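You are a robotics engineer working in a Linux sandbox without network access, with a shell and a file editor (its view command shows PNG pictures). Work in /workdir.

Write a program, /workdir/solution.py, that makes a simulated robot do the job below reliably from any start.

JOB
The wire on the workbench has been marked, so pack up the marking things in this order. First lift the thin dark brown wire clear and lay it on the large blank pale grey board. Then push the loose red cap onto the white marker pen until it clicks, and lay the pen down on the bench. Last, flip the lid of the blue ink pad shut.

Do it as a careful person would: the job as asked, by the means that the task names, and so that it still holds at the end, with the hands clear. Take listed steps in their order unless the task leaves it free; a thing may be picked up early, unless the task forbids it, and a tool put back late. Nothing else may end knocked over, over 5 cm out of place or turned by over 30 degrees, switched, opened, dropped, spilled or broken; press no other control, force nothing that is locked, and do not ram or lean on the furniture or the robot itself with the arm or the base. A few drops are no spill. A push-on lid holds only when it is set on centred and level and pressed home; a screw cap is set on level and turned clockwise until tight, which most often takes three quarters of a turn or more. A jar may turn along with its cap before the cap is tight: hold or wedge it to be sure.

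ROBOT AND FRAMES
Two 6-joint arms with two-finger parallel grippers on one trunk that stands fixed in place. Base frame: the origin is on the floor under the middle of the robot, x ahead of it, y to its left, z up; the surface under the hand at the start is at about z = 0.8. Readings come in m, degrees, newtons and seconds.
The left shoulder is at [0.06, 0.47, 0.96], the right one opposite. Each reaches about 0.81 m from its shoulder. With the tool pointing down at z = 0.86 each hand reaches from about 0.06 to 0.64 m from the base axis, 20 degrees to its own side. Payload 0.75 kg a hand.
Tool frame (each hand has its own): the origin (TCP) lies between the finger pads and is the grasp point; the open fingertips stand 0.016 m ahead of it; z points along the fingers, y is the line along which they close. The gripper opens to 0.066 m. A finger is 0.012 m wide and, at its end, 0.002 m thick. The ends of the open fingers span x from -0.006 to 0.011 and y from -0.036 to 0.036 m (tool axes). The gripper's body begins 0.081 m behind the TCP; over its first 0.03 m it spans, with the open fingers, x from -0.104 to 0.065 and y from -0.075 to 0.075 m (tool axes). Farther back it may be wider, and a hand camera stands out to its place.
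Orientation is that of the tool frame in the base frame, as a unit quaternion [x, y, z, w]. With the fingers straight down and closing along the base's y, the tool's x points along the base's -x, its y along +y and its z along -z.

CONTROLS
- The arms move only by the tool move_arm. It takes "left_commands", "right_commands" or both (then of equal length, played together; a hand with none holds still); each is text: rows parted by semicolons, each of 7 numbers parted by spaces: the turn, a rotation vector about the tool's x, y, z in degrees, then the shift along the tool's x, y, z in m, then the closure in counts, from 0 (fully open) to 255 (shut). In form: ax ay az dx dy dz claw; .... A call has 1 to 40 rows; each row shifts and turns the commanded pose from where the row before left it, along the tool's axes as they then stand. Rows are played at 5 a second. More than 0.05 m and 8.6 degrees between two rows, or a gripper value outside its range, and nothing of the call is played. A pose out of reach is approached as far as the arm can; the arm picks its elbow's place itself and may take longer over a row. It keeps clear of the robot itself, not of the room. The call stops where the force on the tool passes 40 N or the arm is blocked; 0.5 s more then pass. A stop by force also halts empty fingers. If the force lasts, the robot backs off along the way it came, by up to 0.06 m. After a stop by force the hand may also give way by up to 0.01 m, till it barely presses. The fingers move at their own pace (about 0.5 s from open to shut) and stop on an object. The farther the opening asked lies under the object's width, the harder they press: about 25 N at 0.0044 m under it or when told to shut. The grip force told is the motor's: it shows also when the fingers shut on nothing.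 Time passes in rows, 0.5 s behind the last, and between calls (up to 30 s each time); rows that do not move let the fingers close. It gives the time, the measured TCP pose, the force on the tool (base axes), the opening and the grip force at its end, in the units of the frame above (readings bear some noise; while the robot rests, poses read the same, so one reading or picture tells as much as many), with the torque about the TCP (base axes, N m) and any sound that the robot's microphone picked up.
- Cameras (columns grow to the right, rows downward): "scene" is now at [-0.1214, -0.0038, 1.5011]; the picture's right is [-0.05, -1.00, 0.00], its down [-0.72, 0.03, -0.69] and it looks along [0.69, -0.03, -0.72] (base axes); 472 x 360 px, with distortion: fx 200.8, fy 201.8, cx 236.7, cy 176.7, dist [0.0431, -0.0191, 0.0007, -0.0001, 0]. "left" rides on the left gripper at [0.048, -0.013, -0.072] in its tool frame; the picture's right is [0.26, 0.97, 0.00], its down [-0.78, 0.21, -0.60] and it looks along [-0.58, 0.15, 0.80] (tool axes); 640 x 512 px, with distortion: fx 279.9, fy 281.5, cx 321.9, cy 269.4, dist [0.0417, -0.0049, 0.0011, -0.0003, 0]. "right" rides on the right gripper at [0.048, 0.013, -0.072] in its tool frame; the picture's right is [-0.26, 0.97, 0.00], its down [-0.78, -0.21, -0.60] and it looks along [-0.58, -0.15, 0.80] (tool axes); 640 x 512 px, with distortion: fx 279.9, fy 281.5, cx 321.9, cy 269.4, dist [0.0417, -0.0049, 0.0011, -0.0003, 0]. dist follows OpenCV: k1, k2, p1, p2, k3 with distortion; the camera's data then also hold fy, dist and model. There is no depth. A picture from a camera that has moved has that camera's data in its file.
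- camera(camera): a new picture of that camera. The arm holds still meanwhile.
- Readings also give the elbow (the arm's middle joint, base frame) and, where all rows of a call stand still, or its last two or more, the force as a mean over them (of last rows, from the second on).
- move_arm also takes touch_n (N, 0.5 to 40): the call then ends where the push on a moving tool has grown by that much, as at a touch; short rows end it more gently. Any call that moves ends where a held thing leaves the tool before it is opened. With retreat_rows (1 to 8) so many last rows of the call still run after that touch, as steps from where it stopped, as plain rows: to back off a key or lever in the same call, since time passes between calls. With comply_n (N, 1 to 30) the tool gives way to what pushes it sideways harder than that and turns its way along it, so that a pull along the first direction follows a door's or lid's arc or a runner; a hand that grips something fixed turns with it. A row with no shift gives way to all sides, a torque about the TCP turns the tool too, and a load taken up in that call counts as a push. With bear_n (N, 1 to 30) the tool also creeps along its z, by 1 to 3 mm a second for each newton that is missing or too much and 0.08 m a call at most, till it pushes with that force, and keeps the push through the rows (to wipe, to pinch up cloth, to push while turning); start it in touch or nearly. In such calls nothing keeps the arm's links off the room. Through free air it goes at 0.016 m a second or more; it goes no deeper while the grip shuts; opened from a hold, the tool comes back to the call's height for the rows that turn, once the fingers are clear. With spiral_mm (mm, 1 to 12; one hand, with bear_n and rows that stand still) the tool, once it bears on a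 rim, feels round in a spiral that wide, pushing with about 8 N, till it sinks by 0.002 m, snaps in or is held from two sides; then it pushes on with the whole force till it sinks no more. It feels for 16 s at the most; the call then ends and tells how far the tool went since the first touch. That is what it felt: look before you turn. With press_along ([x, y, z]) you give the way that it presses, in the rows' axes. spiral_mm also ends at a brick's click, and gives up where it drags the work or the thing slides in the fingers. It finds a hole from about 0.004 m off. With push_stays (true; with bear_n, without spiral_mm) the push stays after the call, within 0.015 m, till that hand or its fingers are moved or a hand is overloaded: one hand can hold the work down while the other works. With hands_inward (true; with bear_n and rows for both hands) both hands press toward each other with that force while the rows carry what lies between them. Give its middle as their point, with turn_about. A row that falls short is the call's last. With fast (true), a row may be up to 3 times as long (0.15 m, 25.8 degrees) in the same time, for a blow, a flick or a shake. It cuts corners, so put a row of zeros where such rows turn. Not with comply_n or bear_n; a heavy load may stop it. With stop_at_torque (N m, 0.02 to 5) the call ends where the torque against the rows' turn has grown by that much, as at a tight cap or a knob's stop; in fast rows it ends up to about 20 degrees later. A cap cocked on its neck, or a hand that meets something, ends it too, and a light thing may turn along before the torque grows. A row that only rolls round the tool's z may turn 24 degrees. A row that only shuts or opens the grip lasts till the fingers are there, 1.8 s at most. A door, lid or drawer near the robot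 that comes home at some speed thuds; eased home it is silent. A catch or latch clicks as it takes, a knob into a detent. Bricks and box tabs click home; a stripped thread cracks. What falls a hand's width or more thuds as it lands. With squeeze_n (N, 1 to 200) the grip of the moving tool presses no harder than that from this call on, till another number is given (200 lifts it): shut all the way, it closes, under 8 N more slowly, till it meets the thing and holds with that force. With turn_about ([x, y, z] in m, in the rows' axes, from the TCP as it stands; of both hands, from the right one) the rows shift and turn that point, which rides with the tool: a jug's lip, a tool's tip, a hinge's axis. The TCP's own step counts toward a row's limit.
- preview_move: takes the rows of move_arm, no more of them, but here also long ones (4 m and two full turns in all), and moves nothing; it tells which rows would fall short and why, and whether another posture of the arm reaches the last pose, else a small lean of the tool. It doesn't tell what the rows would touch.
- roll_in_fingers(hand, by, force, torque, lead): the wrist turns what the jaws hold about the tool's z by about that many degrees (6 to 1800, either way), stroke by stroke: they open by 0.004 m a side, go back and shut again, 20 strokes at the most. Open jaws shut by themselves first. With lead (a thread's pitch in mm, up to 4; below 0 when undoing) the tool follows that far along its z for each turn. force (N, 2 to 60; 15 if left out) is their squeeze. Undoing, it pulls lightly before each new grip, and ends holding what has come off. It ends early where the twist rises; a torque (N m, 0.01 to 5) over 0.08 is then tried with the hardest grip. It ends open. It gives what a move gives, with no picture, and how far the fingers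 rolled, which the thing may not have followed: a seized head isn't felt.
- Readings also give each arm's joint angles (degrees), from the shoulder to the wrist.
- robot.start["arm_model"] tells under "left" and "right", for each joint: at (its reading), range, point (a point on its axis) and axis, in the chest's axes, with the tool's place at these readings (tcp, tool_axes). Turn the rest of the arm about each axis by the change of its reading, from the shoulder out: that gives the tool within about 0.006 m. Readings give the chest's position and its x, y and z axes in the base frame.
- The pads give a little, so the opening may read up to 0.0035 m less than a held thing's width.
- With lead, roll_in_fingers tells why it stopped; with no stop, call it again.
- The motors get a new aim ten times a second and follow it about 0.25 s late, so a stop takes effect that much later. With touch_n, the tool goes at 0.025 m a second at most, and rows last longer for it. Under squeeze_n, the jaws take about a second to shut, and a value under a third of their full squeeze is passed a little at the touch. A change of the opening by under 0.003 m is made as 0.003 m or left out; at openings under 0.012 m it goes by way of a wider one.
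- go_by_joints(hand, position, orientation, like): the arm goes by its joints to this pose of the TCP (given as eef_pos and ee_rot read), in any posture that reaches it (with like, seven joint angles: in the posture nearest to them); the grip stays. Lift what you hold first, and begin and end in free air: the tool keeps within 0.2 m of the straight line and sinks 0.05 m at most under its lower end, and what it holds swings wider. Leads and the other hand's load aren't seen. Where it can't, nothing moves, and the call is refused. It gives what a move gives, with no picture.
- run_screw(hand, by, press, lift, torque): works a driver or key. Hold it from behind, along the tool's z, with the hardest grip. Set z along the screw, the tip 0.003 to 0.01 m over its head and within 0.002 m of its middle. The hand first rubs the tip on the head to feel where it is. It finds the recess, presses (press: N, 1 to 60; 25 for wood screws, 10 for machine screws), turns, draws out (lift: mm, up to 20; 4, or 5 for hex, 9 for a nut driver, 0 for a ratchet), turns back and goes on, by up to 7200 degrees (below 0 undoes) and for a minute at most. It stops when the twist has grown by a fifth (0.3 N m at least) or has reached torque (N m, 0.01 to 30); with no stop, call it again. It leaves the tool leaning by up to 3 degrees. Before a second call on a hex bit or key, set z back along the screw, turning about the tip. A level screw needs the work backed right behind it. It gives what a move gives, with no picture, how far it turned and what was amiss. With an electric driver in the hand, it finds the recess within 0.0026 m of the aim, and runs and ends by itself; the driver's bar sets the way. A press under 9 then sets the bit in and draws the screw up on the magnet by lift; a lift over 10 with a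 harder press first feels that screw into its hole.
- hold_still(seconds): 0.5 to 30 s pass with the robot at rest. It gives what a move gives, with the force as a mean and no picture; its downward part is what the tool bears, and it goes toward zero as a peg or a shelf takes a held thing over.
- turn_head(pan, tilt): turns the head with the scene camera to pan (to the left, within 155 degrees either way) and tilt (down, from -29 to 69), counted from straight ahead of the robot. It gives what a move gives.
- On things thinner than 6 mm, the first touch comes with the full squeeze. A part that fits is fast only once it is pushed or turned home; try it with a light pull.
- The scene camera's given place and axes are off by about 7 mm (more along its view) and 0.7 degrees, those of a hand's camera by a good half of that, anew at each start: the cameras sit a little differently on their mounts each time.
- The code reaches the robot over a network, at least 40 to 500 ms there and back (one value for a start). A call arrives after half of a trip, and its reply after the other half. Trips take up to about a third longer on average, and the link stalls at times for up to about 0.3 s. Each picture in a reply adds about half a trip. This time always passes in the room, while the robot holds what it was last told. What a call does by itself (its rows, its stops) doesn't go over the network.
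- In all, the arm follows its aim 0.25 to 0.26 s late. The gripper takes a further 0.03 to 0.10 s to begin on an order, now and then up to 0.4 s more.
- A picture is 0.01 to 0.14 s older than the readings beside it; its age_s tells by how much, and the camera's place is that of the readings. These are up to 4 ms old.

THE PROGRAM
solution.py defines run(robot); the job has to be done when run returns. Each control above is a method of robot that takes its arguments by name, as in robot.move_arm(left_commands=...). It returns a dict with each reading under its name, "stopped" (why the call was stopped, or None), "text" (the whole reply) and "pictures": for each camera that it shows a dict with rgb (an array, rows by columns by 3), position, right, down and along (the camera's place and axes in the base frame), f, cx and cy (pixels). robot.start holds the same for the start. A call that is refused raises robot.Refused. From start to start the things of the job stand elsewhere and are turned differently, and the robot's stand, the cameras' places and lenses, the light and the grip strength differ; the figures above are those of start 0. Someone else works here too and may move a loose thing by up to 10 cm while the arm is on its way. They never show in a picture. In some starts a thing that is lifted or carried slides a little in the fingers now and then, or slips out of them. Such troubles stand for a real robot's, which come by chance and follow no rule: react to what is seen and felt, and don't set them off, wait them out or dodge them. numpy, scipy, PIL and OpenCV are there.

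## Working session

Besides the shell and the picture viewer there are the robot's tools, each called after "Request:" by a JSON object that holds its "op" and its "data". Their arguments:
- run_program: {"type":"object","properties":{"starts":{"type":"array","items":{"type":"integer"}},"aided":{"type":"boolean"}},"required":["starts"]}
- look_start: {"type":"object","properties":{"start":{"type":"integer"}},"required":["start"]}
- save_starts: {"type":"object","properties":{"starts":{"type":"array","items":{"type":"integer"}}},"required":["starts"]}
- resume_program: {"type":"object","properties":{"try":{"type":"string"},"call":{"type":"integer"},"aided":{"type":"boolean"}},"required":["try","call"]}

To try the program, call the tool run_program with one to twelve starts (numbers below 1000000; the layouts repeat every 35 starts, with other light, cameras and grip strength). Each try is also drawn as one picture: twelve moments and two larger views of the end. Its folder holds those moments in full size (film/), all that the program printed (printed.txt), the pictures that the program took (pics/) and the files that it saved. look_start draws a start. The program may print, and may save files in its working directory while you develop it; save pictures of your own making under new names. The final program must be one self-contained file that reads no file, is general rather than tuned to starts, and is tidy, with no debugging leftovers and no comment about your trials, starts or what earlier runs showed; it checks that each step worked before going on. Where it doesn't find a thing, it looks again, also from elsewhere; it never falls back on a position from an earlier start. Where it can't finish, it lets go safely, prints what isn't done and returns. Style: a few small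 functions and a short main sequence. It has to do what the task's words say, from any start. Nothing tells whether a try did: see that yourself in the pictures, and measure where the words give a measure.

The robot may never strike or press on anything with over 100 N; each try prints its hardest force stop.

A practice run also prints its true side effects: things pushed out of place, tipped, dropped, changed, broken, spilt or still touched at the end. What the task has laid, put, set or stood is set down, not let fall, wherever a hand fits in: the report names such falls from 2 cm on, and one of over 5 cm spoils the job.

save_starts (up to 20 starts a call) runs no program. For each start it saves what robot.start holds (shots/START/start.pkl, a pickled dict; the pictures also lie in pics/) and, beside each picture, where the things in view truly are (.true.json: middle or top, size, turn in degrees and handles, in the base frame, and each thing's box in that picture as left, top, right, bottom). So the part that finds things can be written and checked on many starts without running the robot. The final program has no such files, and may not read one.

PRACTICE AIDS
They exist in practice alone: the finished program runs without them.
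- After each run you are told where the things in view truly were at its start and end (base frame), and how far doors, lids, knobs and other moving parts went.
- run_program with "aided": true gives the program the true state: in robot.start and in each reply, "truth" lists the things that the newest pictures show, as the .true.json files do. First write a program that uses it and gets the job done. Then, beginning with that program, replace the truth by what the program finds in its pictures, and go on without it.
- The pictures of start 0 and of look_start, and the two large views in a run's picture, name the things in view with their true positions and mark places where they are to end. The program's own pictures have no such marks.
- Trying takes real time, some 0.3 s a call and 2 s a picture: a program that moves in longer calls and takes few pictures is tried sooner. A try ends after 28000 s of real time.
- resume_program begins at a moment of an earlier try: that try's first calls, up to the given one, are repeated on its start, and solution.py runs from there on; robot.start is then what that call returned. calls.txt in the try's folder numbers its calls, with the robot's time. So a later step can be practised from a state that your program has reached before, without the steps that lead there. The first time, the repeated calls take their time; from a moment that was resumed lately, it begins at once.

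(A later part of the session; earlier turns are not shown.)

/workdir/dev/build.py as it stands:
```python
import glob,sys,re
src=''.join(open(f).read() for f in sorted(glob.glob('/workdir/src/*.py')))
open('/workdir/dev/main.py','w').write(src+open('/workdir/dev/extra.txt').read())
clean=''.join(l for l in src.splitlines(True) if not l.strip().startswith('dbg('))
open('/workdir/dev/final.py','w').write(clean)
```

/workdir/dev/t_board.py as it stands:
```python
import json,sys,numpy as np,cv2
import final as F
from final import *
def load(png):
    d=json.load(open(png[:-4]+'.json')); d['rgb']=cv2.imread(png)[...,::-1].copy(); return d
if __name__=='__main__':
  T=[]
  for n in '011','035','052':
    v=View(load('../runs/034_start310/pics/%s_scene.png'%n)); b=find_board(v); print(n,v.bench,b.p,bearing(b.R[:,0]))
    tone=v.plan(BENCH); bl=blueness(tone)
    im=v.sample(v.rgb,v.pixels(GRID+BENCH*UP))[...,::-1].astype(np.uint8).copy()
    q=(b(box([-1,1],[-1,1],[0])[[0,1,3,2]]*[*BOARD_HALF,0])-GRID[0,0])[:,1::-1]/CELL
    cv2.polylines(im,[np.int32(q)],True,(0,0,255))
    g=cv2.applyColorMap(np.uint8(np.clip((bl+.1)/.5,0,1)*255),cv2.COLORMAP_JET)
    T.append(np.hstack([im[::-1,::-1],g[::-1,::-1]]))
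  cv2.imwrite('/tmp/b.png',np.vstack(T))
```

View /tmp/m.png

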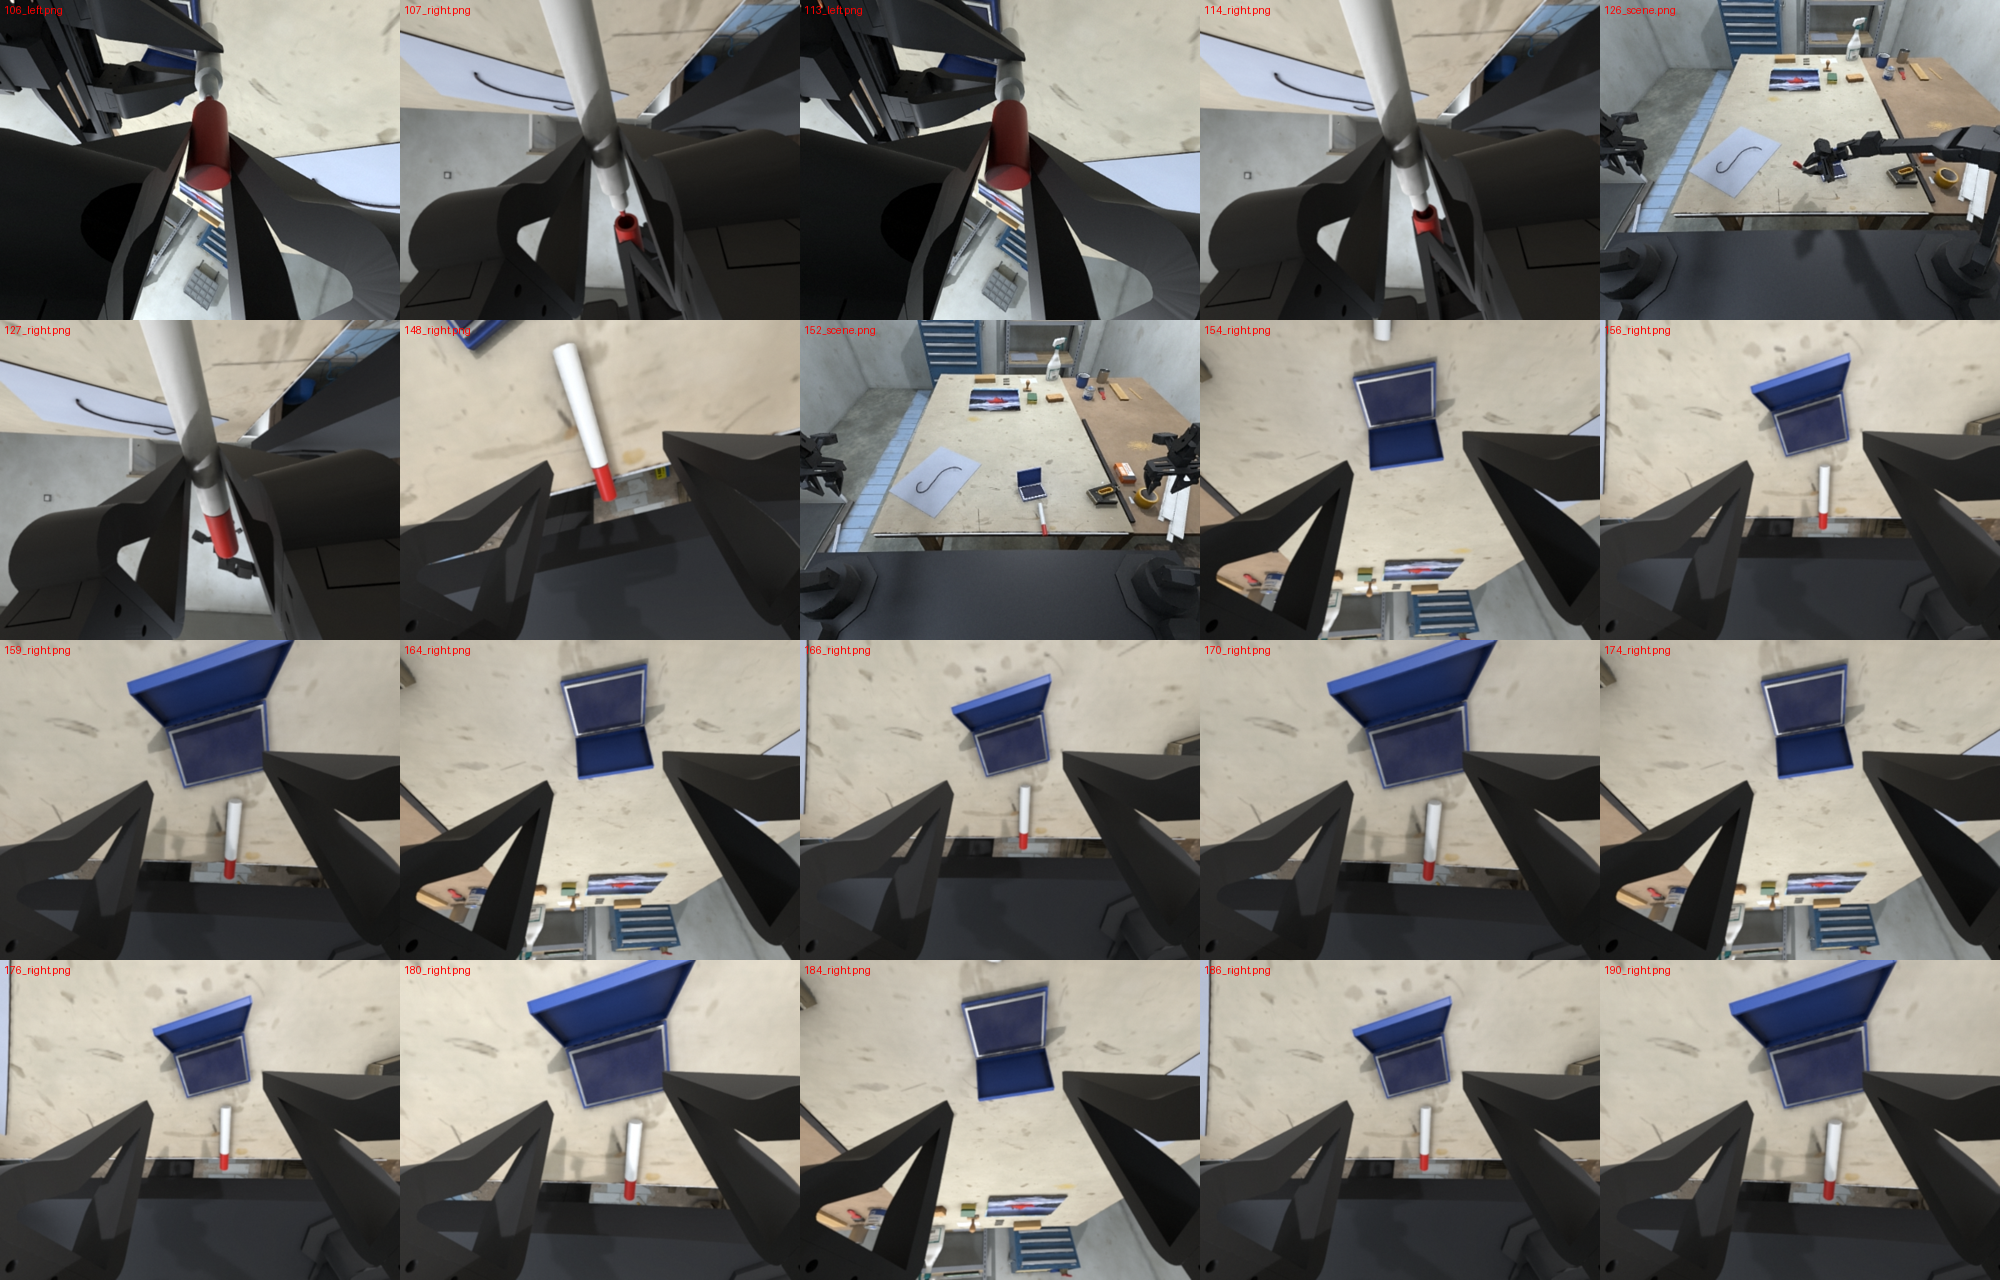

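```bash
cd /workdir/dev; cat replay.py | head -60; cat full.py; cat summ.py; cat boardset.py; cat ../runs/048_start340/pics/156_right.json
```

```text
from viz import *; import glob,sys,time
class FakeRig(Rig):
    def __init__(s):
        class Rb: start={}
        Rig.__init__(s,Rb); s.pics={}
    def feed(s,f):
        d=load(f); s.state.update(d['state']); s.pics[f.split('/')[-1].split('_')[1]]=d['pic']; return d
    def picture(s,c): return s.pics[c]
def crop(v,c,w,size,things=None,poses=None):
    kk=size/w; A=np.array([[kk,0,size/2-kk*c[0]],[0,kk,size/2-kk*c[1]]])
    im=cv2.warpAffine(v.rgb[...,::-1].clip(0,255).astype(np.uint8),A,(size,size),flags=cv2.INTER_CUBIC)
    hid=v.hidden
    for k,(t,p) in enumerate(zip(things or [],poses or [])):
        v.hidden=hid*k
        for r in edge_equations(v,t,p,2):
            u=A@np.r_[v.pixels(r[:3]),1]; cv2.circle(im,(int(round(u[0])),int(round(u[1]))),1,(0,200,0) if abs(r[6])<1 and r[7]>.15 else (255,0,255),-1)
    v.hidden=hid
    return im
def pair(rig,tag,size=320):
    far=gauge(rig)[2]>0.03
    cap,pen=rig.left.pose*rig.left.held,gauge(rig)[0]; a,b=rig.views
    return [label(crop(a,a.pixels(pen(.05*UP)),200+100*far,size,[CAP,HELD_PEN],[cap,pen]),tag),crop(b,b.pixels(pen((.06+.02*far)*UP)),100+120*far,size,[PEN,CAP],[pen,cap])]
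def gs(rig): return '%s gap %.1f tilt %.1f'%((1000*rig.left.pose.R.T@gauge(rig)[1]).round(1)[:2],1000*gauge(rig)[2],angle(gauge(rig)[0].z,(rig.left.pose*rig.left.held).z))
def replay(run,upto=99):
    rig=FakeRig(); L,R=rig.left,rig.right; fs=sorted(glob.glob(f'/workdir/runs/{run}/*.pkl')); k=0
    for f in fs:
        n=f.split('/')[-1]; hand=L if '_left_' in n else R
        if 'calibrate' in n: rig.feed(f); hand.look()
        if 'bring_together' in n:
            rig.feed(f)
            if hand is L: L.held=Pose(np.array([0,0,.004]),swing(UP,[-.22,0,-.97])); feel(L,CAP,L.look())
            else: R.held=Pose(np.array([.003,0,.007]),swing(UP,[-1,0,0])); feel(R,PEN,R.look())
        if 'line_up' in n or 'sight' in n:
            rig.feed(f)
            if hand is R:
                rig.before=gs(rig); out=sight(rig,0.036 if k==0 else 0.009); k+=1
                yield n,rig,out
                if k>=upto: return
if __name__=='__main__':
    ims=[]; want=eval(sys.argv[2])
    if len(sys.argv)>3: M.dbg=lambda *a: print('     ',*[('%s %s'%(x.p*1000,x.z) if isinstance(x,Pose) else x) for x in a]) if a[0] in sys.argv[3] else 0
    for run in sys.argv[1].split():
      for k,(n,rig,out) in enumerate(replay(run,max(want)+1)):
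        print(run,n[:3],'%.2f'%out[0],np.round(out[1],2),rig.before,'->',gs(rig))
        if k in want: ims+=pair(rig,run+' '+n[:3])
    sheet(ims[:16],4)
import sys; sys.path.insert(0,'/workdir/dev')
import main, spy
def run(robot):
    main.run(spy.attach(main,robot))
import sys,re,glob
for r in sorted(sum([glob.glob('/workdir/runs/'+a+'*') for a in sys.argv[1:]],[]),key=lambda r:(r.split('_')[0],int(r.split('start')[1].split('_')[0]))):
    L=open(r+'/log.txt').read().splitlines(); n=lambda k: sum(k in l for l in L)
    val=lambda k,i=2: [l.split()[i] for l in L if k in l]
    print(r.split('/')[-1],'homes w%d c%d p%d l%d'%tuple(n('* home_in '+k) for k in ('wire','cap','pen','ink')),'margin',*val('* laid 0')+val('* laid -'),
      'sights',n('* sight'),'slide',n('* slide_on'),'push',*[l.split()[2]+'/'+l.split()[3][:5] for l in L if '* push' in l],'layp',n('* laid pen'),'lid',*val('* lid height',3),
      *(['setups',n('* set_up')] if n('* set_up') else []),*[l for l in L if '* FAULT' in l])
    k=0
    for i,l in enumerate(L):
        if 'STOP' in l or 'REFUSED' in l or ('>>' in l and 'snap' not in l and 'stops so far' not in l and not ('thud' in l and 'press' in L[i-1])):
            k+=1
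            if k<4: print('     ',(re.sub(r'\s+',' ',L[i-1])[:50]+' ' if '>>' in l else '')+re.sub(r'\s+',' ',l)[:130])
    P=[l for l in open(r+'/printed.txt').read().splitlines() if l.strip() and 'FAULT' not in l]
    if P: print('      printed:',str(P[-3:])[:200])
import json,glob,os,re,numpy as np,pickle
from t_board import *
def truth():
    out={}
    for f in glob.glob('/workdir/shots/*/pics/*.true.json'):
        s=int(f.split('/')[3])%35
        for t in [v for v in json.load(open(f)).values() if isinstance(v,list) and v and isinstance(v[0],dict)][0]:
            out.setdefault(s,{}).setdefault(t['name'],t)
    return out
def items():
    L=[]
    for r in sorted(glob.glob('/workdir/runs/0[123]*_start*')):
        if int(os.path.basename(r)[:3])<16 or not os.path.exists(r+'/calls.txt'): continue
        s=int(re.search(r'start(\d+)',r)[1])
        sc=sorted(glob.glob(r+'/pics/*_scene.png'))[1:]
        if len(sc)<4: continue
        L.append((s,r,sc))
    return L
if __name__=='__main__':
    L=items(); print(len(L),len({s for s,_,_ in L}))
    B={}
    for s,r,sc in L:
        if s not in B: B[s]=View(load(sc[0])).bench
    for s in sorted(B,key=lambda s:-B[s][2])[:12]: print(s,B[s].round())
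    for s in sorted(B,key=lambda s:B[s].sum())[:4]: print(s,B[s].round())
    print(np.percentile([b[0] for b in B.values()],[5,25,50,75,95]))
{"position": [0.4854, -0.156, 1.0941], "right": [-0.0113, -0.9953, -0.0965], "down": [-0.8597, -0.0396, 0.5093], "along": [-0.5108, 0.0887, -0.8551], "f": 279.9, "cx": 321.9, "cy": 269.4, "fy": 281.5, "dist": [0.0417, -0.0049, 0.0011, -0.0003, 0], "model": "radial", "age_s": 0.089}
```

View /workdir/runs/048_start348/film.png

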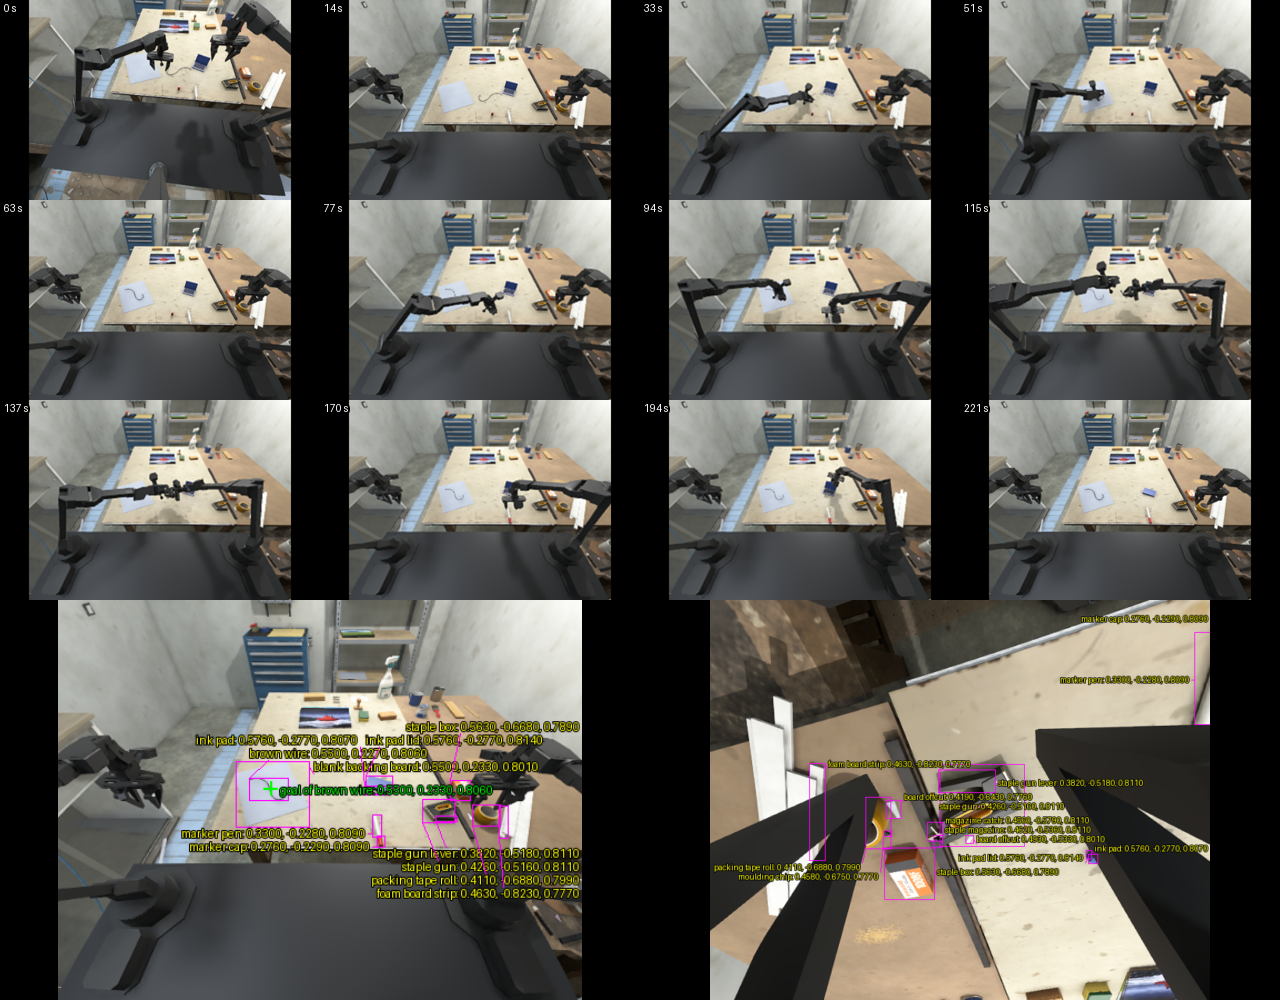

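```bash
cd /workdir; tail -32 runs/048_start348/calls.txt; echo; tail -32 runs/048_start339/calls.txt; cat src/h_lid.py
```

```text
128 176.8 s camera
129 178.7 s move_arm
130 179.7 s move_arm
131 179.8 s camera
132 181.4 s move_arm
133 183.3 s move_arm
134 184.2 s move_arm
135 186.1 s move_arm
136 187.6 s move_arm
137 188.8 s move_arm
138 190.3 s move_arm
139 191.3 s move_arm
140 192.6 s move_arm
141 193.9 s move_arm
142 195.2 s move_arm
143 196.5 s move_arm
144 197.7 s move_arm
145 199.0 s move_arm
146 200.3 s move_arm
147 201.6 s move_arm
148 202.8 s move_arm
149 204.7 s move_arm
150 206.5 s move_arm
151 208.4 s move_arm
152 210.2 s move_arm
153 211.1 s move_arm
154 213.2 s move_arm
155 214.9 s move_arm
156 216.1 s move_arm
157 216.3 s camera
158 217.9 s move_arm
159 220.5 s go_by_joints

137 192.0 s go_by_joints
138 192.3 s camera
139 194.2 s move_arm
140 194.5 s camera
141 196.3 s move_arm
142 198.2 s move_arm
143 199.1 s move_arm
144 201.0 s move_arm
145 202.9 s move_arm
146 204.3 s move_arm
147 205.4 s move_arm
148 206.5 s move_arm
149 207.7 s move_arm
150 209.0 s move_arm
151 210.3 s move_arm
152 211.6 s move_arm
153 213.0 s move_arm
154 214.6 s move_arm
155 216.0 s move_arm
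156 217.3 s move_arm
157 218.6 s move_arm
158 219.9 s move_arm
159 221.8 s move_arm
160 223.8 s move_arm
161 225.7 s move_arm
162 227.6 s move_arm
163 228.6 s move_arm
164 230.7 s move_arm
165 232.4 s move_arm
166 234.1 s move_arm
167 234.4 s camera
168 237.0 s go_by_joints


# ---------------------------------------------------------------- the ink pad

LID_ANGLES = (0, 30, 70, LID_OPEN, 135)
# The stroke, as the place of the fingers' flank behind the hinge and the height of their tips above it.
# It climbs till the lid is past upright, since the lid's edge clings to the fingers and must rise.
RISE = [(0.074, 0.02), (0.064, 0.02), (0.054, 0.022), (0.044, 0.029), (0.034, 0.037), (0.024, 0.044),
        (0.013, 0.051), (0.0, 0.056), (-0.015, 0.058)]
FALL = [(-0.026, 0.05), (-0.036, 0.038), (-0.045, 0.022)]


def stroke(pad, axes):
    """The tool's poses that push the lid over with the flank of the shut fingers, which widen and may lean."""
    _, across, along = pad.pose.R[:, 1] @ axes
    overhang = max(0.15 + along + 0.5 * abs(across), 0)
    tips = [(behind + overhang * (0.07 - up), up) for behind, up in RISE] + FALL
    return [Pose(pad.pose(HINGE + [0, behind, up]) - FINGERTIP * axes[:, 2], axes) for behind, up in tips]


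def plan_stroke(hand, pad):
    """The easiest stroke, with the fingers as upright and as square to the lid as the arm allows."""
    options, across = [], heading(bearing(pad.pose.p - SHOULDER[hand.side]) + 90)
    for flip, skew, lean in box([0, 180], [-12, 0, 12], range(0, 45, 3)):
        way = stroke(pad, turn(across, -lean) @ attitude(bearing(-pad.pose.R[:, 1]) + flip + skew))
        cost = sum(strain(hand.side, way[k]) for k in (0, 4, -1)) + angle(hand.pose.R[:, 1], way[0].R[:, 1]) / 1000
        options.append((cost + (lean / 20) ** 2 + (skew / 15) ** 2 + flip / 600, way))
    dbg('stroke', min(options, key=first)[0], min(options, key=first)[1][0], np.round(joints(hand.side, min(options, key=first)[1][0])[0]))
    return min(options, key=first)[1]


def shut_lid(rig):
    """Push the lid over and down. Tells whether it is shut, by its height under the fingers and by sight."""
    def spot(view):
        pad = find_pad(view, rig.pad)
        rig.pad = pad or rig.pad
        return pad and Pose(pad.pose([0, 0.015, 0.1]), plan_stroke(hand, pad)[0].R)

    hand = rig.right
    home_in(hand, spot, "ink pad")
    way = plan_stroke(hand, rig.pad)
    hand.grip(0)
    hand.go(way[0].moved(0.08 * UP), tries=2, within=0.004)
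    hand.go(way[0].moved(0.02 * UP), pace=0.012)
    for pose in way:
        hand.go(pose, pace=0.007, tries=3, within=0.005)
        dbg('tip', 1000 * (rig.pad.pose.inverse()(hand.pose(FINGERTIP * UP)) - HINGE).round(3), 1000 * (hand.pose.p - pose.p).round(3))
    touch_down(hand, (3, 5, 8))
    height = hand.pose(FINGERTIP * UP)[2] - BENCH
    hand.go(hand.pose.moved(0.03 * UP), pace=0.005)
    hand.go(hand.pose.moved(0.12 * UP))
    hand.grip(JAWS)
    view = hand.look()
    rig.pad = find_pad(view, rig.pad, LID_ANGLES) or rig.pad
    dbg('lid height', height, pad_patch(view)[1])
    return abs(height - PAD_TOP) < 0.008 and pad_patch(view)[1] < 0.2


# ---------------------------------------------------------------- the job

STEPS = [(move_wire, "laying the wire on the board"), (pack_pen, "capping the pen and laying it down"),
         (shut_lid, "shutting the ink pad")]


def attempt(step, rig):
    """Do the step, and again if it didn't work or something slipped."""
    for _ in range(6):
        try:
            if step(rig):
                return
        except (Slipped, ValueError, rig.robot.Refused) as trouble:
            print(f"Trying again: {trouble}.")
    raise Failed("it didn't work in six tries")


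def withdraw(hand):
    """Set down whatever the hand still holds, and draw it back."""
    if hand.load:
        place = CLEARING + [0, 0.2 * SHOULDER[hand.side][1], FINGERTIP + CAP_HALF]
        put_down(hand, Pose(place, attitude(bearing(place - SHOULDER[hand.side]))))
    park(hand)


def run(robot):
    rig, todo = Rig(robot), list(STEPS)
    rig.call("turn_head", pan=0, tilt=48)
    park(rig.left)
    for hand in rig.right, rig.left:
        calibrate(hand)
        park(hand)
    try:
        while todo:
            attempt(todo[0][0], rig)
            todo.pop(0)
    except Failed as reason:
        print(f"Stopped: {reason}. Not done: " + "; ".join(text for _, text in todo) + ".")
    for hand in rig.left, rig.right:
        with suppress(Slipped, robot.Refused):
            withdraw(hand)
```

```bash
cd /workdir; python3 dev/build.py; cmp dev/final.py dev/fallback_047.py && cp dev/full.py solution.py; cat dev/spy.py
```

```text
import pickle,sys,time,traceback,numpy as np
np.set_printoptions(precision=4,suppress=True,linewidth=220)
def log(*a):
    with open('log.txt','a') as f: print(*a,file=f)
class Spy:
    def __init__(s,robot):
        s.robot=robot; s.start=robot.start; s.Refused=robot.Refused; s.state=dict(robot.start); s.n=0; s.k=0; s.truth={}
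        for t in robot.start.get('truth',[]): s.truth[t['name']]=t
    def __getattr__(s,name):
        def f(**kw):
            fr=[x.name for x in traceback.extract_stack()[:-1] if x.filename.endswith(('main.py','solution.py')) and x.name not in('call','play','run','picture','follow')]
            try: r=getattr(s.robot,name)(**kw)
            except s.Refused as e: log('   REFUSED',name,'/'.join(fr),str(e)[:200]); raise
            s.state.update(r); s.k+=1
            for t in r.get('truth') or []: s.truth[t['name']]=t
            if name=='camera':
                s.n+=1; tag=['run']+[x for x in fr if x not in('look','<lambda>','<listcomp>','<genexpr>')]; tag=tag[-1]
                pickle.dump({'rig':rigstate(s),'call':s.k,'pic':r['pictures'][kw['camera']],'state':{k:v for k,v in s.state.items() if k not in('pictures','text','arm_model')},'truth':r.get('truth')},open(f"{s.n:03d}_{kw['camera']}_{tag}.pkl",'wb'))
                log('#%d PIC %d %s'%(s.k,s.n,kw['camera']),'/'.join(fr))
            else:
                out=''
                for sd in ('left','right'):
                    if kw.get('hand')==sd or sd+'_commands' in kw or name=='hold_still':
                        out+=' %s %s F%s o%.4f g%.0f'%(sd[0].upper(),np.array(s.state[sd+'_eef_pos']),np.array(s.state[sd+'_ft_force']).round(0),s.state[sd+'_opening'],s.state[sd+'_grip_force'])
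                log('#%d t%.1f %s'%(s.k,s.state['t'],'/'.join(fr[-3:])),out,'STOP '+str(r['stopped']) if r['stopped'] else '')
            for l in r['text'].split('\n'):
                if l.strip() and not l.startswith(('t:','left_','right_','chest','head','left joints','right joints','taken')): log('      >>',l[:200])
            return r
        return f
def attach(main,robot):
    s=Spy(robot)
    def dbg(*a):
        out=[]
        for x in a:
            if isinstance(x,main.Pose): out.append('[p%s z%s]'%(x.p,x.z.round(3)))
            elif isinstance(x,str) and x.startswith('@'): out.append(str({k:v for k,v in s.truth.get(x[1:],{}).items() if k in('centre','yaw','tilt','now')}))
            elif isinstance(x,(float,np.floating)): out.append('%.4f'%x)
            else: out.append(x)
        log('    *',*out)
    main.dbg=dbg
    return s
    
_attach=attach
def attach(main,robot):
    s=_attach(main,robot); init=main.Rig.__init__
    def new(self,r): init(self,r); s.rig=self
    main.Rig.__init__=new
    return s
def rigstate(s):
    r=s.__dict__.get('rig')
    return r and {'skew':tuple(r.skew),'pad':r.pad and (tuple(r.pad.pose),r.pad.lid),'place':r.pen_place and tuple(r.pen_place),**{h.side:dict(mount=h.mount and tuple(h.mount),held=tuple(h.held),load=h.load,claw=h.claw) for h in (r.left,r.right)}}
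```

Request:
{"op": "run_program", "data": {"starts": [339,340,348]}}

```text
start 339: the program ran to its end; ended at 233 s after 163 calls; force stops 1, the hardest at 40 N; side effects: none; picture: runs/049_start339/film.png
truly, at the start (base frame, m): brown wire middle [0.524, -0.032, 0.803]; blank backing board middle [0.62, 0.275, 0.801], turned 39.0 degrees; marker pen middle [0.299, -0.18, 0.809], turned -90.0 degrees; ink pad lid middle [0.618, -0.298, 0.84], turned to 110.1 degrees (shut 0.0, open 179.0); marker cap middle [0.33, -0.05, 0.82], turned -90.0 degrees; staple gun middle [0.426, -0.466, 0.811], turned -73.0 degrees; staple gun lever middle [0.382, -0.468, 0.811], turned to -0.0 degrees (shut 0.0, open 26.0); staple magazine middle [0.462, -0.486, 0.811], slid to 0.0003 (shut 0.0, open 0.09); ink pad middle [0.573, -0.329, 0.807], turned -55.0 degrees; board offcut middle [0.493, -0.483, 0.801], turned -90.0 degrees; magazine catch middle [0.456, -0.529, 0.811], turned to -0.0 degrees (shut 0.0, open 28.0); board offcut middle [0.419, -0.593, 0.776], turned -90.0 degrees; packing tape roll middle [0.411, -0.638, 0.799], turned -90.0 degrees; moulding chip middle [0.458, -0.625, 0.777], turned -90.0 degrees
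truly, at the end (base frame, m): brown wire middle [0.618, 0.244, 0.806]; blank backing board middle [0.625, 0.268, 0.801], turned 39.0 degrees; marker pen middle [0.321, -0.177, 0.809], turned -90.0 degrees; ink pad lid middle [0.566, -0.331, 0.814], turned to -0.0 degrees (shut 0.0, open 179.0); staple gun lever middle [0.382, -0.468, 0.811], turned to -0.0 degrees (shut 0.0, open 26.0); staple gun middle [0.426, -0.466, 0.811], turned -73.0 degrees; magazine catch middle [0.456, -0.529, 0.811], turned to -0.0 degrees (shut 0.0, open 28.0); staple magazine middle [0.462, -0.486, 0.811], slid to 0.0003 (shut 0.0, open 0.09); packing tape roll middle [0.411, -0.638, 0.799], turned -90.0 degrees; board offcut middle [0.419, -0.593, 0.776], turned -90.0 degrees; board offcut middle [0.493, -0.483, 0.801], turned -90.0 degrees; staple box middle [0.563, -0.618, 0.789], turned 179.0 degrees; marker cap middle [0.267, -0.177, 0.809], turned 90.0 degrees; ink pad middle [0.566, -0.331, 0.807], turned -54.0 degrees; foam board strip middle [0.463, -0.773, 0.777], turned -37.0 degrees; foam board strip middle [0.457, -0.789, 0.782], turned -37.0 degrees
truly, parts that move: ink pad lid turns from 0 (shut) to 179 (open) degrees: 110.1 at the start, -0 to 110.1 on the way, -0 at the end; staple gun lever turns from 0 (shut) to 26 (open) degrees: -0 at the start, -0 to -0 on the way, -0 at the end; staple magazine slides from 0 (shut) to 90 (open) mm: 0.3 at the start, 0.3 to 0.3 on the way, 0.3 at the end; magazine catch turns from 0 (shut) to 28 (open) degrees: -0 at the start, -0 to -0 on the way, -0 at the end

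start 340: the program ran to its end; ended at 269 s after 189 calls; force stops 0; side effects: none; picture: runs/049_start340/film.png
truly, at the start (base frame, m): brown wire middle [0.524, -0.032, 0.803]; blank backing board middle [0.531, 0.279, 0.801], turned -30.0 degrees; marker pen middle [0.299, -0.18, 0.809], turned -90.0 degrees; ink pad lid middle [0.492, -0.141, 0.84], turned to 110.1 degrees (shut 0.0, open 179.0); marker cap middle [0.33, -0.05, 0.82], turned -90.0 degrees; ink pad middle [0.439, -0.154, 0.807], turned -76.0 degrees; staple gun middle [0.426, -0.466, 0.811], turned -73.0 degrees; staple gun lever middle [0.382, -0.468, 0.811], turned to -0.0 degrees (shut 0.0, open 26.0); staple magazine middle [0.462, -0.486, 0.811], slid to 0.0003 (shut 0.0, open 0.09); board offcut middle [0.493, -0.483, 0.801], turned -90.0 degrees; magazine catch middle [0.456, -0.529, 0.811], turned to -0.0 degrees (shut 0.0, open 28.0); board offcut middle [0.419, -0.593, 0.776], turned -90.0 degrees; packing tape roll middle [0.411, -0.638, 0.799], turned -90.0 degrees; moulding chip middle [0.458, -0.625, 0.777], turned -90.0 degrees; moulding length middle [0.665, -0.549, 0.782], turned -1.0 degrees; staple box middle [0.563, -0.618, 0.789], turned 179.0 degrees
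truly, at the end (base frame, m): brown wire middle [0.504, 0.269, 0.806]; blank backing board middle [0.531, 0.279, 0.801], turned -30.0 degrees; marker pen middle [0.314, -0.178, 0.809], turned -90.0 degrees; ink pad lid middle [0.433, -0.159, 0.814], turned to -0.0 degrees (shut 0.0, open 179.0); staple gun lever middle [0.382, -0.468, 0.811], turned to -0.0 degrees (shut 0.0, open 26.0); staple gun middle [0.426, -0.466, 0.811], turned -73.0 degrees; magazine catch middle [0.456, -0.529, 0.811], turned to -0.0 degrees (shut 0.0, open 28.0); staple magazine middle [0.462, -0.486, 0.811], slid to 0.0003 (shut 0.0, open 0.09); packing tape roll middle [0.411, -0.638, 0.799], turned -90.0 degrees; board offcut middle [0.419, -0.593, 0.776], turned -90.0 degrees; board offcut middle [0.493, -0.483, 0.801], turned -90.0 degrees; staple box middle [0.563, -0.618, 0.789], turned 179.0 degrees; marker cap middle [0.26, -0.178, 0.809], turned 90.0 degrees; foam board strip middle [0.463, -0.773, 0.777], turned -37.0 degrees; foam board strip middle [0.457, -0.789, 0.782], turned -37.0 degrees; foam board strip middle [0.422, -0.81, 0.782], turned -37.0 degrees
truly, parts that move: ink pad lid turns from 0 (shut) to 179 (open) degrees: 110.1 at the start, -0 to 110.1 on the way, -0 at the end; staple gun lever turns from 0 (shut) to 26 (open) degrees: -0 at the start, -0 to -0 on the way, -0 at the end; staple magazine slides from 0 (shut) to 90 (open) mm: 0.3 at the start, 0.3 to 0.3 on the way, 0.3 at the end; magazine catch turns from 0 (shut) to 28 (open) degrees: -0 at the start, -0 to -0 on the way, -0 at the end

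start 348: the program ran to its end; ended at 283 s after 211 calls; force stops 0; side effects: none; picture: runs/049_start348/film.png
truly, at the start (base frame, m): brown wire middle [0.524, -0.082, 0.803]; blank backing board middle [0.55, 0.233, 0.801], turned 23.0 degrees; marker pen middle [0.299, -0.23, 0.809], turned -90.0 degrees; ink pad lid middle [0.634, -0.298, 0.84], turned to 110.1 degrees (shut 0.0, open 179.0); marker cap middle [0.33, -0.1, 0.82], turned -90.0 degrees; staple gun middle [0.426, -0.516, 0.811], turned -73.0 degrees; ink pad middle [0.584, -0.275, 0.807], turned -114.0 degrees; staple gun lever middle [0.382, -0.518, 0.811], turned to -0.0 degrees (shut 0.0, open 26.0)
truly, at the end (base frame, m): brown wire middle [0.552, 0.237, 0.806]; blank backing board middle [0.55, 0.233, 0.801], turned 23.0 degrees; marker pen middle [0.331, -0.231, 0.809], turned -90.0 degrees; ink pad lid middle [0.579, -0.276, 0.814], turned to -0.0 degrees (shut 0.0, open 179.0); staple gun lever middle [0.382, -0.518, 0.811], turned to -0.0 degrees (shut 0.0, open 26.0); staple gun middle [0.426, -0.516, 0.811], turned -73.0 degrees; staple magazine middle [0.462, -0.536, 0.811], slid to 0.0003 (shut 0.0, open 0.09); magazine catch middle [0.456, -0.579, 0.811], turned to -0.0 degrees (shut 0.0, open 28.0); board offcut middle [0.493, -0.533, 0.801], turned -90.0 degrees; board offcut middle [0.419, -0.643, 0.776], turned -90.0 degrees; packing tape roll middle [0.411, -0.688, 0.799], turned -90.0 degrees; marker cap middle [0.277, -0.231, 0.809], turned 90.0 degrees; moulding chip middle [0.458, -0.675, 0.777], turned -90.0 degrees; staple box middle [0.563, -0.668, 0.789], turned 179.0 degrees; ink pad middle [0.579, -0.276, 0.807], turned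 -115.0 degrees; foam board strip middle [0.463, -0.823, 0.777], turned -37.0 degrees
truly, parts that move: ink pad lid turns from 0 (shut) to 179 (open) degrees: 110.1 at the start, -0 to 110.1 on the way, -0 at the end; staple gun lever turns from 0 (shut) to 26 (open) degrees: -0 at the start, -0 to -0 on the way, -0 at the end; staple magazine slides from 0 (shut) to 90 (open) mm: 0.3 at the start, 0.3 to 0.3 on the way, 0.3 at the end; magazine catch turns from 0 (shut) to 28 (open) degrees: -0 at the start, -0 to -0 on the way, -0 at the end
```

```bash
cd /workdir; cp dev/fallback_047.py solution.py; python3 dev/summ.py 049; grep -n -B12 -A6 "STOP" runs/049_start339/log.txt | cut -c1-190; echo; grep -n "stroke\|home_in ink" runs/049_start340/log.txt | cut -c1-200
```

```text
049_start339 homes w2 c2 p2 l2 margin 0.0478 sights 4 slide 4 push 8/-25.9 layp 1 lid 0.0209
      #138 t196.0 attempt/shut_lid/go R [ 0.6816 -0.2546 0.8722] F[-24. -8. -4.] o0.0000 g0 STOP stopped in row 4 (right hand): the forc
       >> stops so far: 1, the hardest at 40 N  >> stopped in row 4 (right hand): the force on the tool passed its limit at 40 N (the readings are from after the stop); the comm
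049_start340 homes w2 c2 p2 l12 margin 0.0564 sights 4 slide 4 push 8/-25.5 layp 1 lid 0.0169
049_start348 homes w2 c2 p2 l2 margin 0.0340 sights 10 slide 6 push 8/-25.1 12/-26.3 16/-27.2 20/-28.1 8/-25.8 12/-29.5 layp 1 lid 0.0191
       REFUSED go_by_joints attempt/pack_pen/cap_pen/bring_together/travel it found no way there; nothing moved
       REFUSED go_by_joints attempt/pack_pen/lay_pen/put_down/travel it found no way there; nothing moved
228-    * find_pad 0.9400 0.4719 [p[ 0.5735 -0.3259  0.8   ] z[0. 0. 1.]] -56.0000 110 {} {}
229-    * stroke 2.1310 [p[ 0.6799 -0.2519  0.8429] z[ 0.345  0.097 -0.934]] [ 20.  59.   0.  38.  -2.  62. -14.]
230-    * home_in ink pad 0.1200 [p[ 0.5878 -0.326   0.9   ] z[ 0.347  0.091 -0.934]] [p[ 0.5859 -0.3175  0.9   ] z[ 0.345  0.097 -0.934]]
231-#133 t189.6 shut_lid/home_in/go  R [ 0.5711 -0.3185  0.9409] F[-18.  -7.  -1.] o0.0658 g0 
232-#134 PIC 31 right attempt/shut_lid/home_in/look
233-    * find_pad 0.9504 0.5858 [p[ 0.5746 -0.3254  0.8   ] z[0. 0. 1.]] -58.0000 110 {} {}
234-    * stroke 2.2372 [p[ 0.685  -0.2543  0.8426] z[ 0.392  0.11  -0.914]] [ 20.  57.   0.  42.  -2.  57. -12.]
235-    * home_in ink pad 0.0400 [p[ 0.5859 -0.3175  0.9   ] z[ 0.345  0.097 -0.934]] [p[ 0.5873 -0.3175  0.9   ] z[ 0.392  0.11  -0.914]]
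236-    * stroke 2.2372 [p[ 0.685  -0.2543  0.8426] z[ 0.392  0.11  -0.914]] [ 20.  57.   0.  42.  -2.  57. -12.]
237-#135 t191.6 attempt/shut_lid/grip  R [ 0.5735 -0.3174  0.9414] F[-14.  -4.  -2.] o0.0000 g23 
238-#136 t193.6 attempt/shut_lid/go  R [ 0.6874 -0.2566  0.9196] F[-33. -12.  -6.] o0.0000 g23 
239-#137 t194.6 attempt/shut_lid/go  R [ 0.6861 -0.2537  0.9136] F[22.  7.  3.] o0.0000 g23 
240:#138 t196.0 attempt/shut_lid/go  R [ 0.6816 -0.2546  0.8722] F[-24.  -8.  -4.] o0.0000 g0 STOP stopped in row 4 (right hand): the force on the tool passed its limit at 40 N (the readings
241-      >> stops so far: 1, the hardest at 40 N
242-      >> stopped in row 4 (right hand): the force on the tool passed its limit at 40 N (the readings are from after the stop); the commanded pose is now the measured one
243-#139 t197.8 attempt/shut_lid/go  R [ 0.6871 -0.2524  0.8496] F[12.  4.  3.] o0.0000 g0 
244-      >> stops so far: 1, the hardest at 40 N
245-#140 t198.9 attempt/shut_lid/go  R [ 0.6829 -0.2542  0.8325] F[25.  9. -0.] o0.0000 g0 
246-      >> stops so far: 1, the hardest at 40 N

223:    * stroke 0.7889 [p[ 0.5394 -0.097   0.8437] z[ 0.153  0.14  -0.978]] [38. 52.  0. 50.  1. 66. 17.]
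227:    * stroke 0.5230 [p[ 0.5404 -0.1163  0.8438] z[ 0.116  0.105 -0.988]] [  36.   51.    0.   50.    1.   70. -158.]
228:    * home_in ink pad 0.1200 [p[ 0.4364 -0.1332  0.9   ] z[ 0.153  0.14  -0.978]] [p[ 0.436  -0.1411  0.9   ] z[ 0.116  0.105 -0.988]]
232:    * stroke 0.4293 [p[ 0.5436 -0.1143  0.8438] z[ 0.116  0.104 -0.988]] [  36.   52.    0.   48.    1.   71. -158.]
233:    * home_in ink pad 0.1200 [p[ 0.436  -0.1411  0.9   ] z[ 0.116  0.105 -0.988]] [p[ 0.4392 -0.1392  0.9   ] z[ 0.116  0.104 -0.988]]
238:    * stroke 0.9378 [p[ 0.5512 -0.113   0.8437] z[ 0.159  0.134 -0.978]] [36. 51.  0. 50.  1. 66. 15.]
239:    * home_in ink pad 0.0400 [p[ 0.4392 -0.1392  0.9   ] z[ 0.116  0.104 -0.988]] [p[ 0.4481 -0.1493  0.9   ] z[ 0.159  0.134 -0.978]]
245:    * stroke 0.5621 [p[ 0.542  -0.115   0.8438] z[ 0.116  0.105 -0.988]] [  36.   52.    0.   49.    1.   70. -158.]
246:    * home_in ink pad 0.1200 [p[ 0.4481 -0.1493  0.9   ] z[ 0.159  0.134 -0.978]] [p[ 0.4376 -0.1398  0.9   ] z[ 0.116  0.105 -0.988]]
250:    * stroke 0.4184 [p[ 0.5433 -0.1146  0.8438] z[ 0.116  0.104 -0.988]] [  36.   52.    0.   48.    1.   70. -158.]
251:    * home_in ink pad 0.1200 [p[ 0.4376 -0.1398  0.9   ] z[ 0.116  0.105 -0.988]] [p[ 0.4388 -0.1394  0.9   ] z[ 0.116  0.104 -0.988]]
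256:    * stroke 0.9377 [p[ 0.5513 -0.1131  0.8437] z[ 0.159  0.134 -0.978]] [36. 51.  0. 50.  1. 66. 15.]
257:    * home_in ink pad 0.0400 [p[ 0.4388 -0.1394  0.9   ] z[ 0.116  0.104 -0.988]] [p[ 0.4482 -0.1494  0.9   ] z[ 0.159  0.134 -0.978]]
263:    * stroke 0.5587 [p[ 0.5416 -0.1147  0.8438] z[ 0.116  0.105 -0.988]] [  36.   52.    0.   49.    1.   70. -158.]
264:    * home_in ink pad 0.1200 [p[ 0.4482 -0.1494  0.9   ] z[ 0.159  0.134 -0.978]] [p[ 0.4372 -0.1395  0.9   ] z[ 0.116  0.105 -0.988]]
268:    * stroke 0.4373 [p[ 0.5437 -0.1137  0.8438] z[ 0.116  0.105 -0.988]] [  36.   52.    0.   48.    1.   71. -158.]
269:    * home_in ink pad 0.1200 [p[ 0.4372 -0.1395  0.9   ] z[ 0.116  0.105 -0.988]] [p[ 0.4392 -0.1385  0.9   ] z[ 0.116  0.105 -0.988]]
274:    * stroke 0.9418 [p[ 0.5517 -0.1134  0.8437] z[ 0.159  0.134 -0.978]] [36. 51.  0. 50.  1. 66. 15.]
275:    * home_in ink pad 0.0400 [p[ 0.4392 -0.1385  0.9   ] z[ 0.116  0.105 -0.988]] [p[ 0.4486 -0.1497  0.9   ] z[ 0.159  0.134 -0.978]]
281:    * stroke 0.5568 [p[ 0.5417 -0.1151  0.8438] z[ 0.116  0.105 -0.988]] [  36.   52.    0.   49.    1.   70. -158.]
282:    * home_in ink pad 0.1200 [p[ 0.4486 -0.1497  0.9   ] z[ 0.159  0.134 -0.978]] [p[ 0.4373 -0.1399  0.9   ] z[ 0.116  0.105 -0.988]]
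286:    * stroke 0.4261 [p[ 0.5436 -0.1146  0.8438] z[ 0.116  0.104 -0.988]] [  36.   52.    0.   48.    1.   71. -158.]
287:    * home_in ink pad 0.1200 [p[ 0.4373 -0.1399  0.9   ] z[ 0.116  0.105 -0.988]] [p[ 0.4392 -0.1394  0.9   ] z[ 0.116  0.104 -0.988]]
292:    * stroke 0.7966 [p[ 0.5504 -0.1155  0.8437] z[ 0.158  0.135 -0.978]] [  36.   51.    0.   51.    1.   66. -163.]
293:    * home_in ink pad 0.0400 [p[ 0.4392 -0.1394  0.9   ] z[ 0.116  0.104 -0.988]] [p[ 0.4461 -0.1481  0.9   ] z[ 0.158  0.135 -0.978]]
294:    * stroke 0.7966 [p[ 0.5504 -0.1155  0.8437] z[ 0.158  0.135 -0.978]] [  36.   51.    0.   51.    1.   66. -163.]
```

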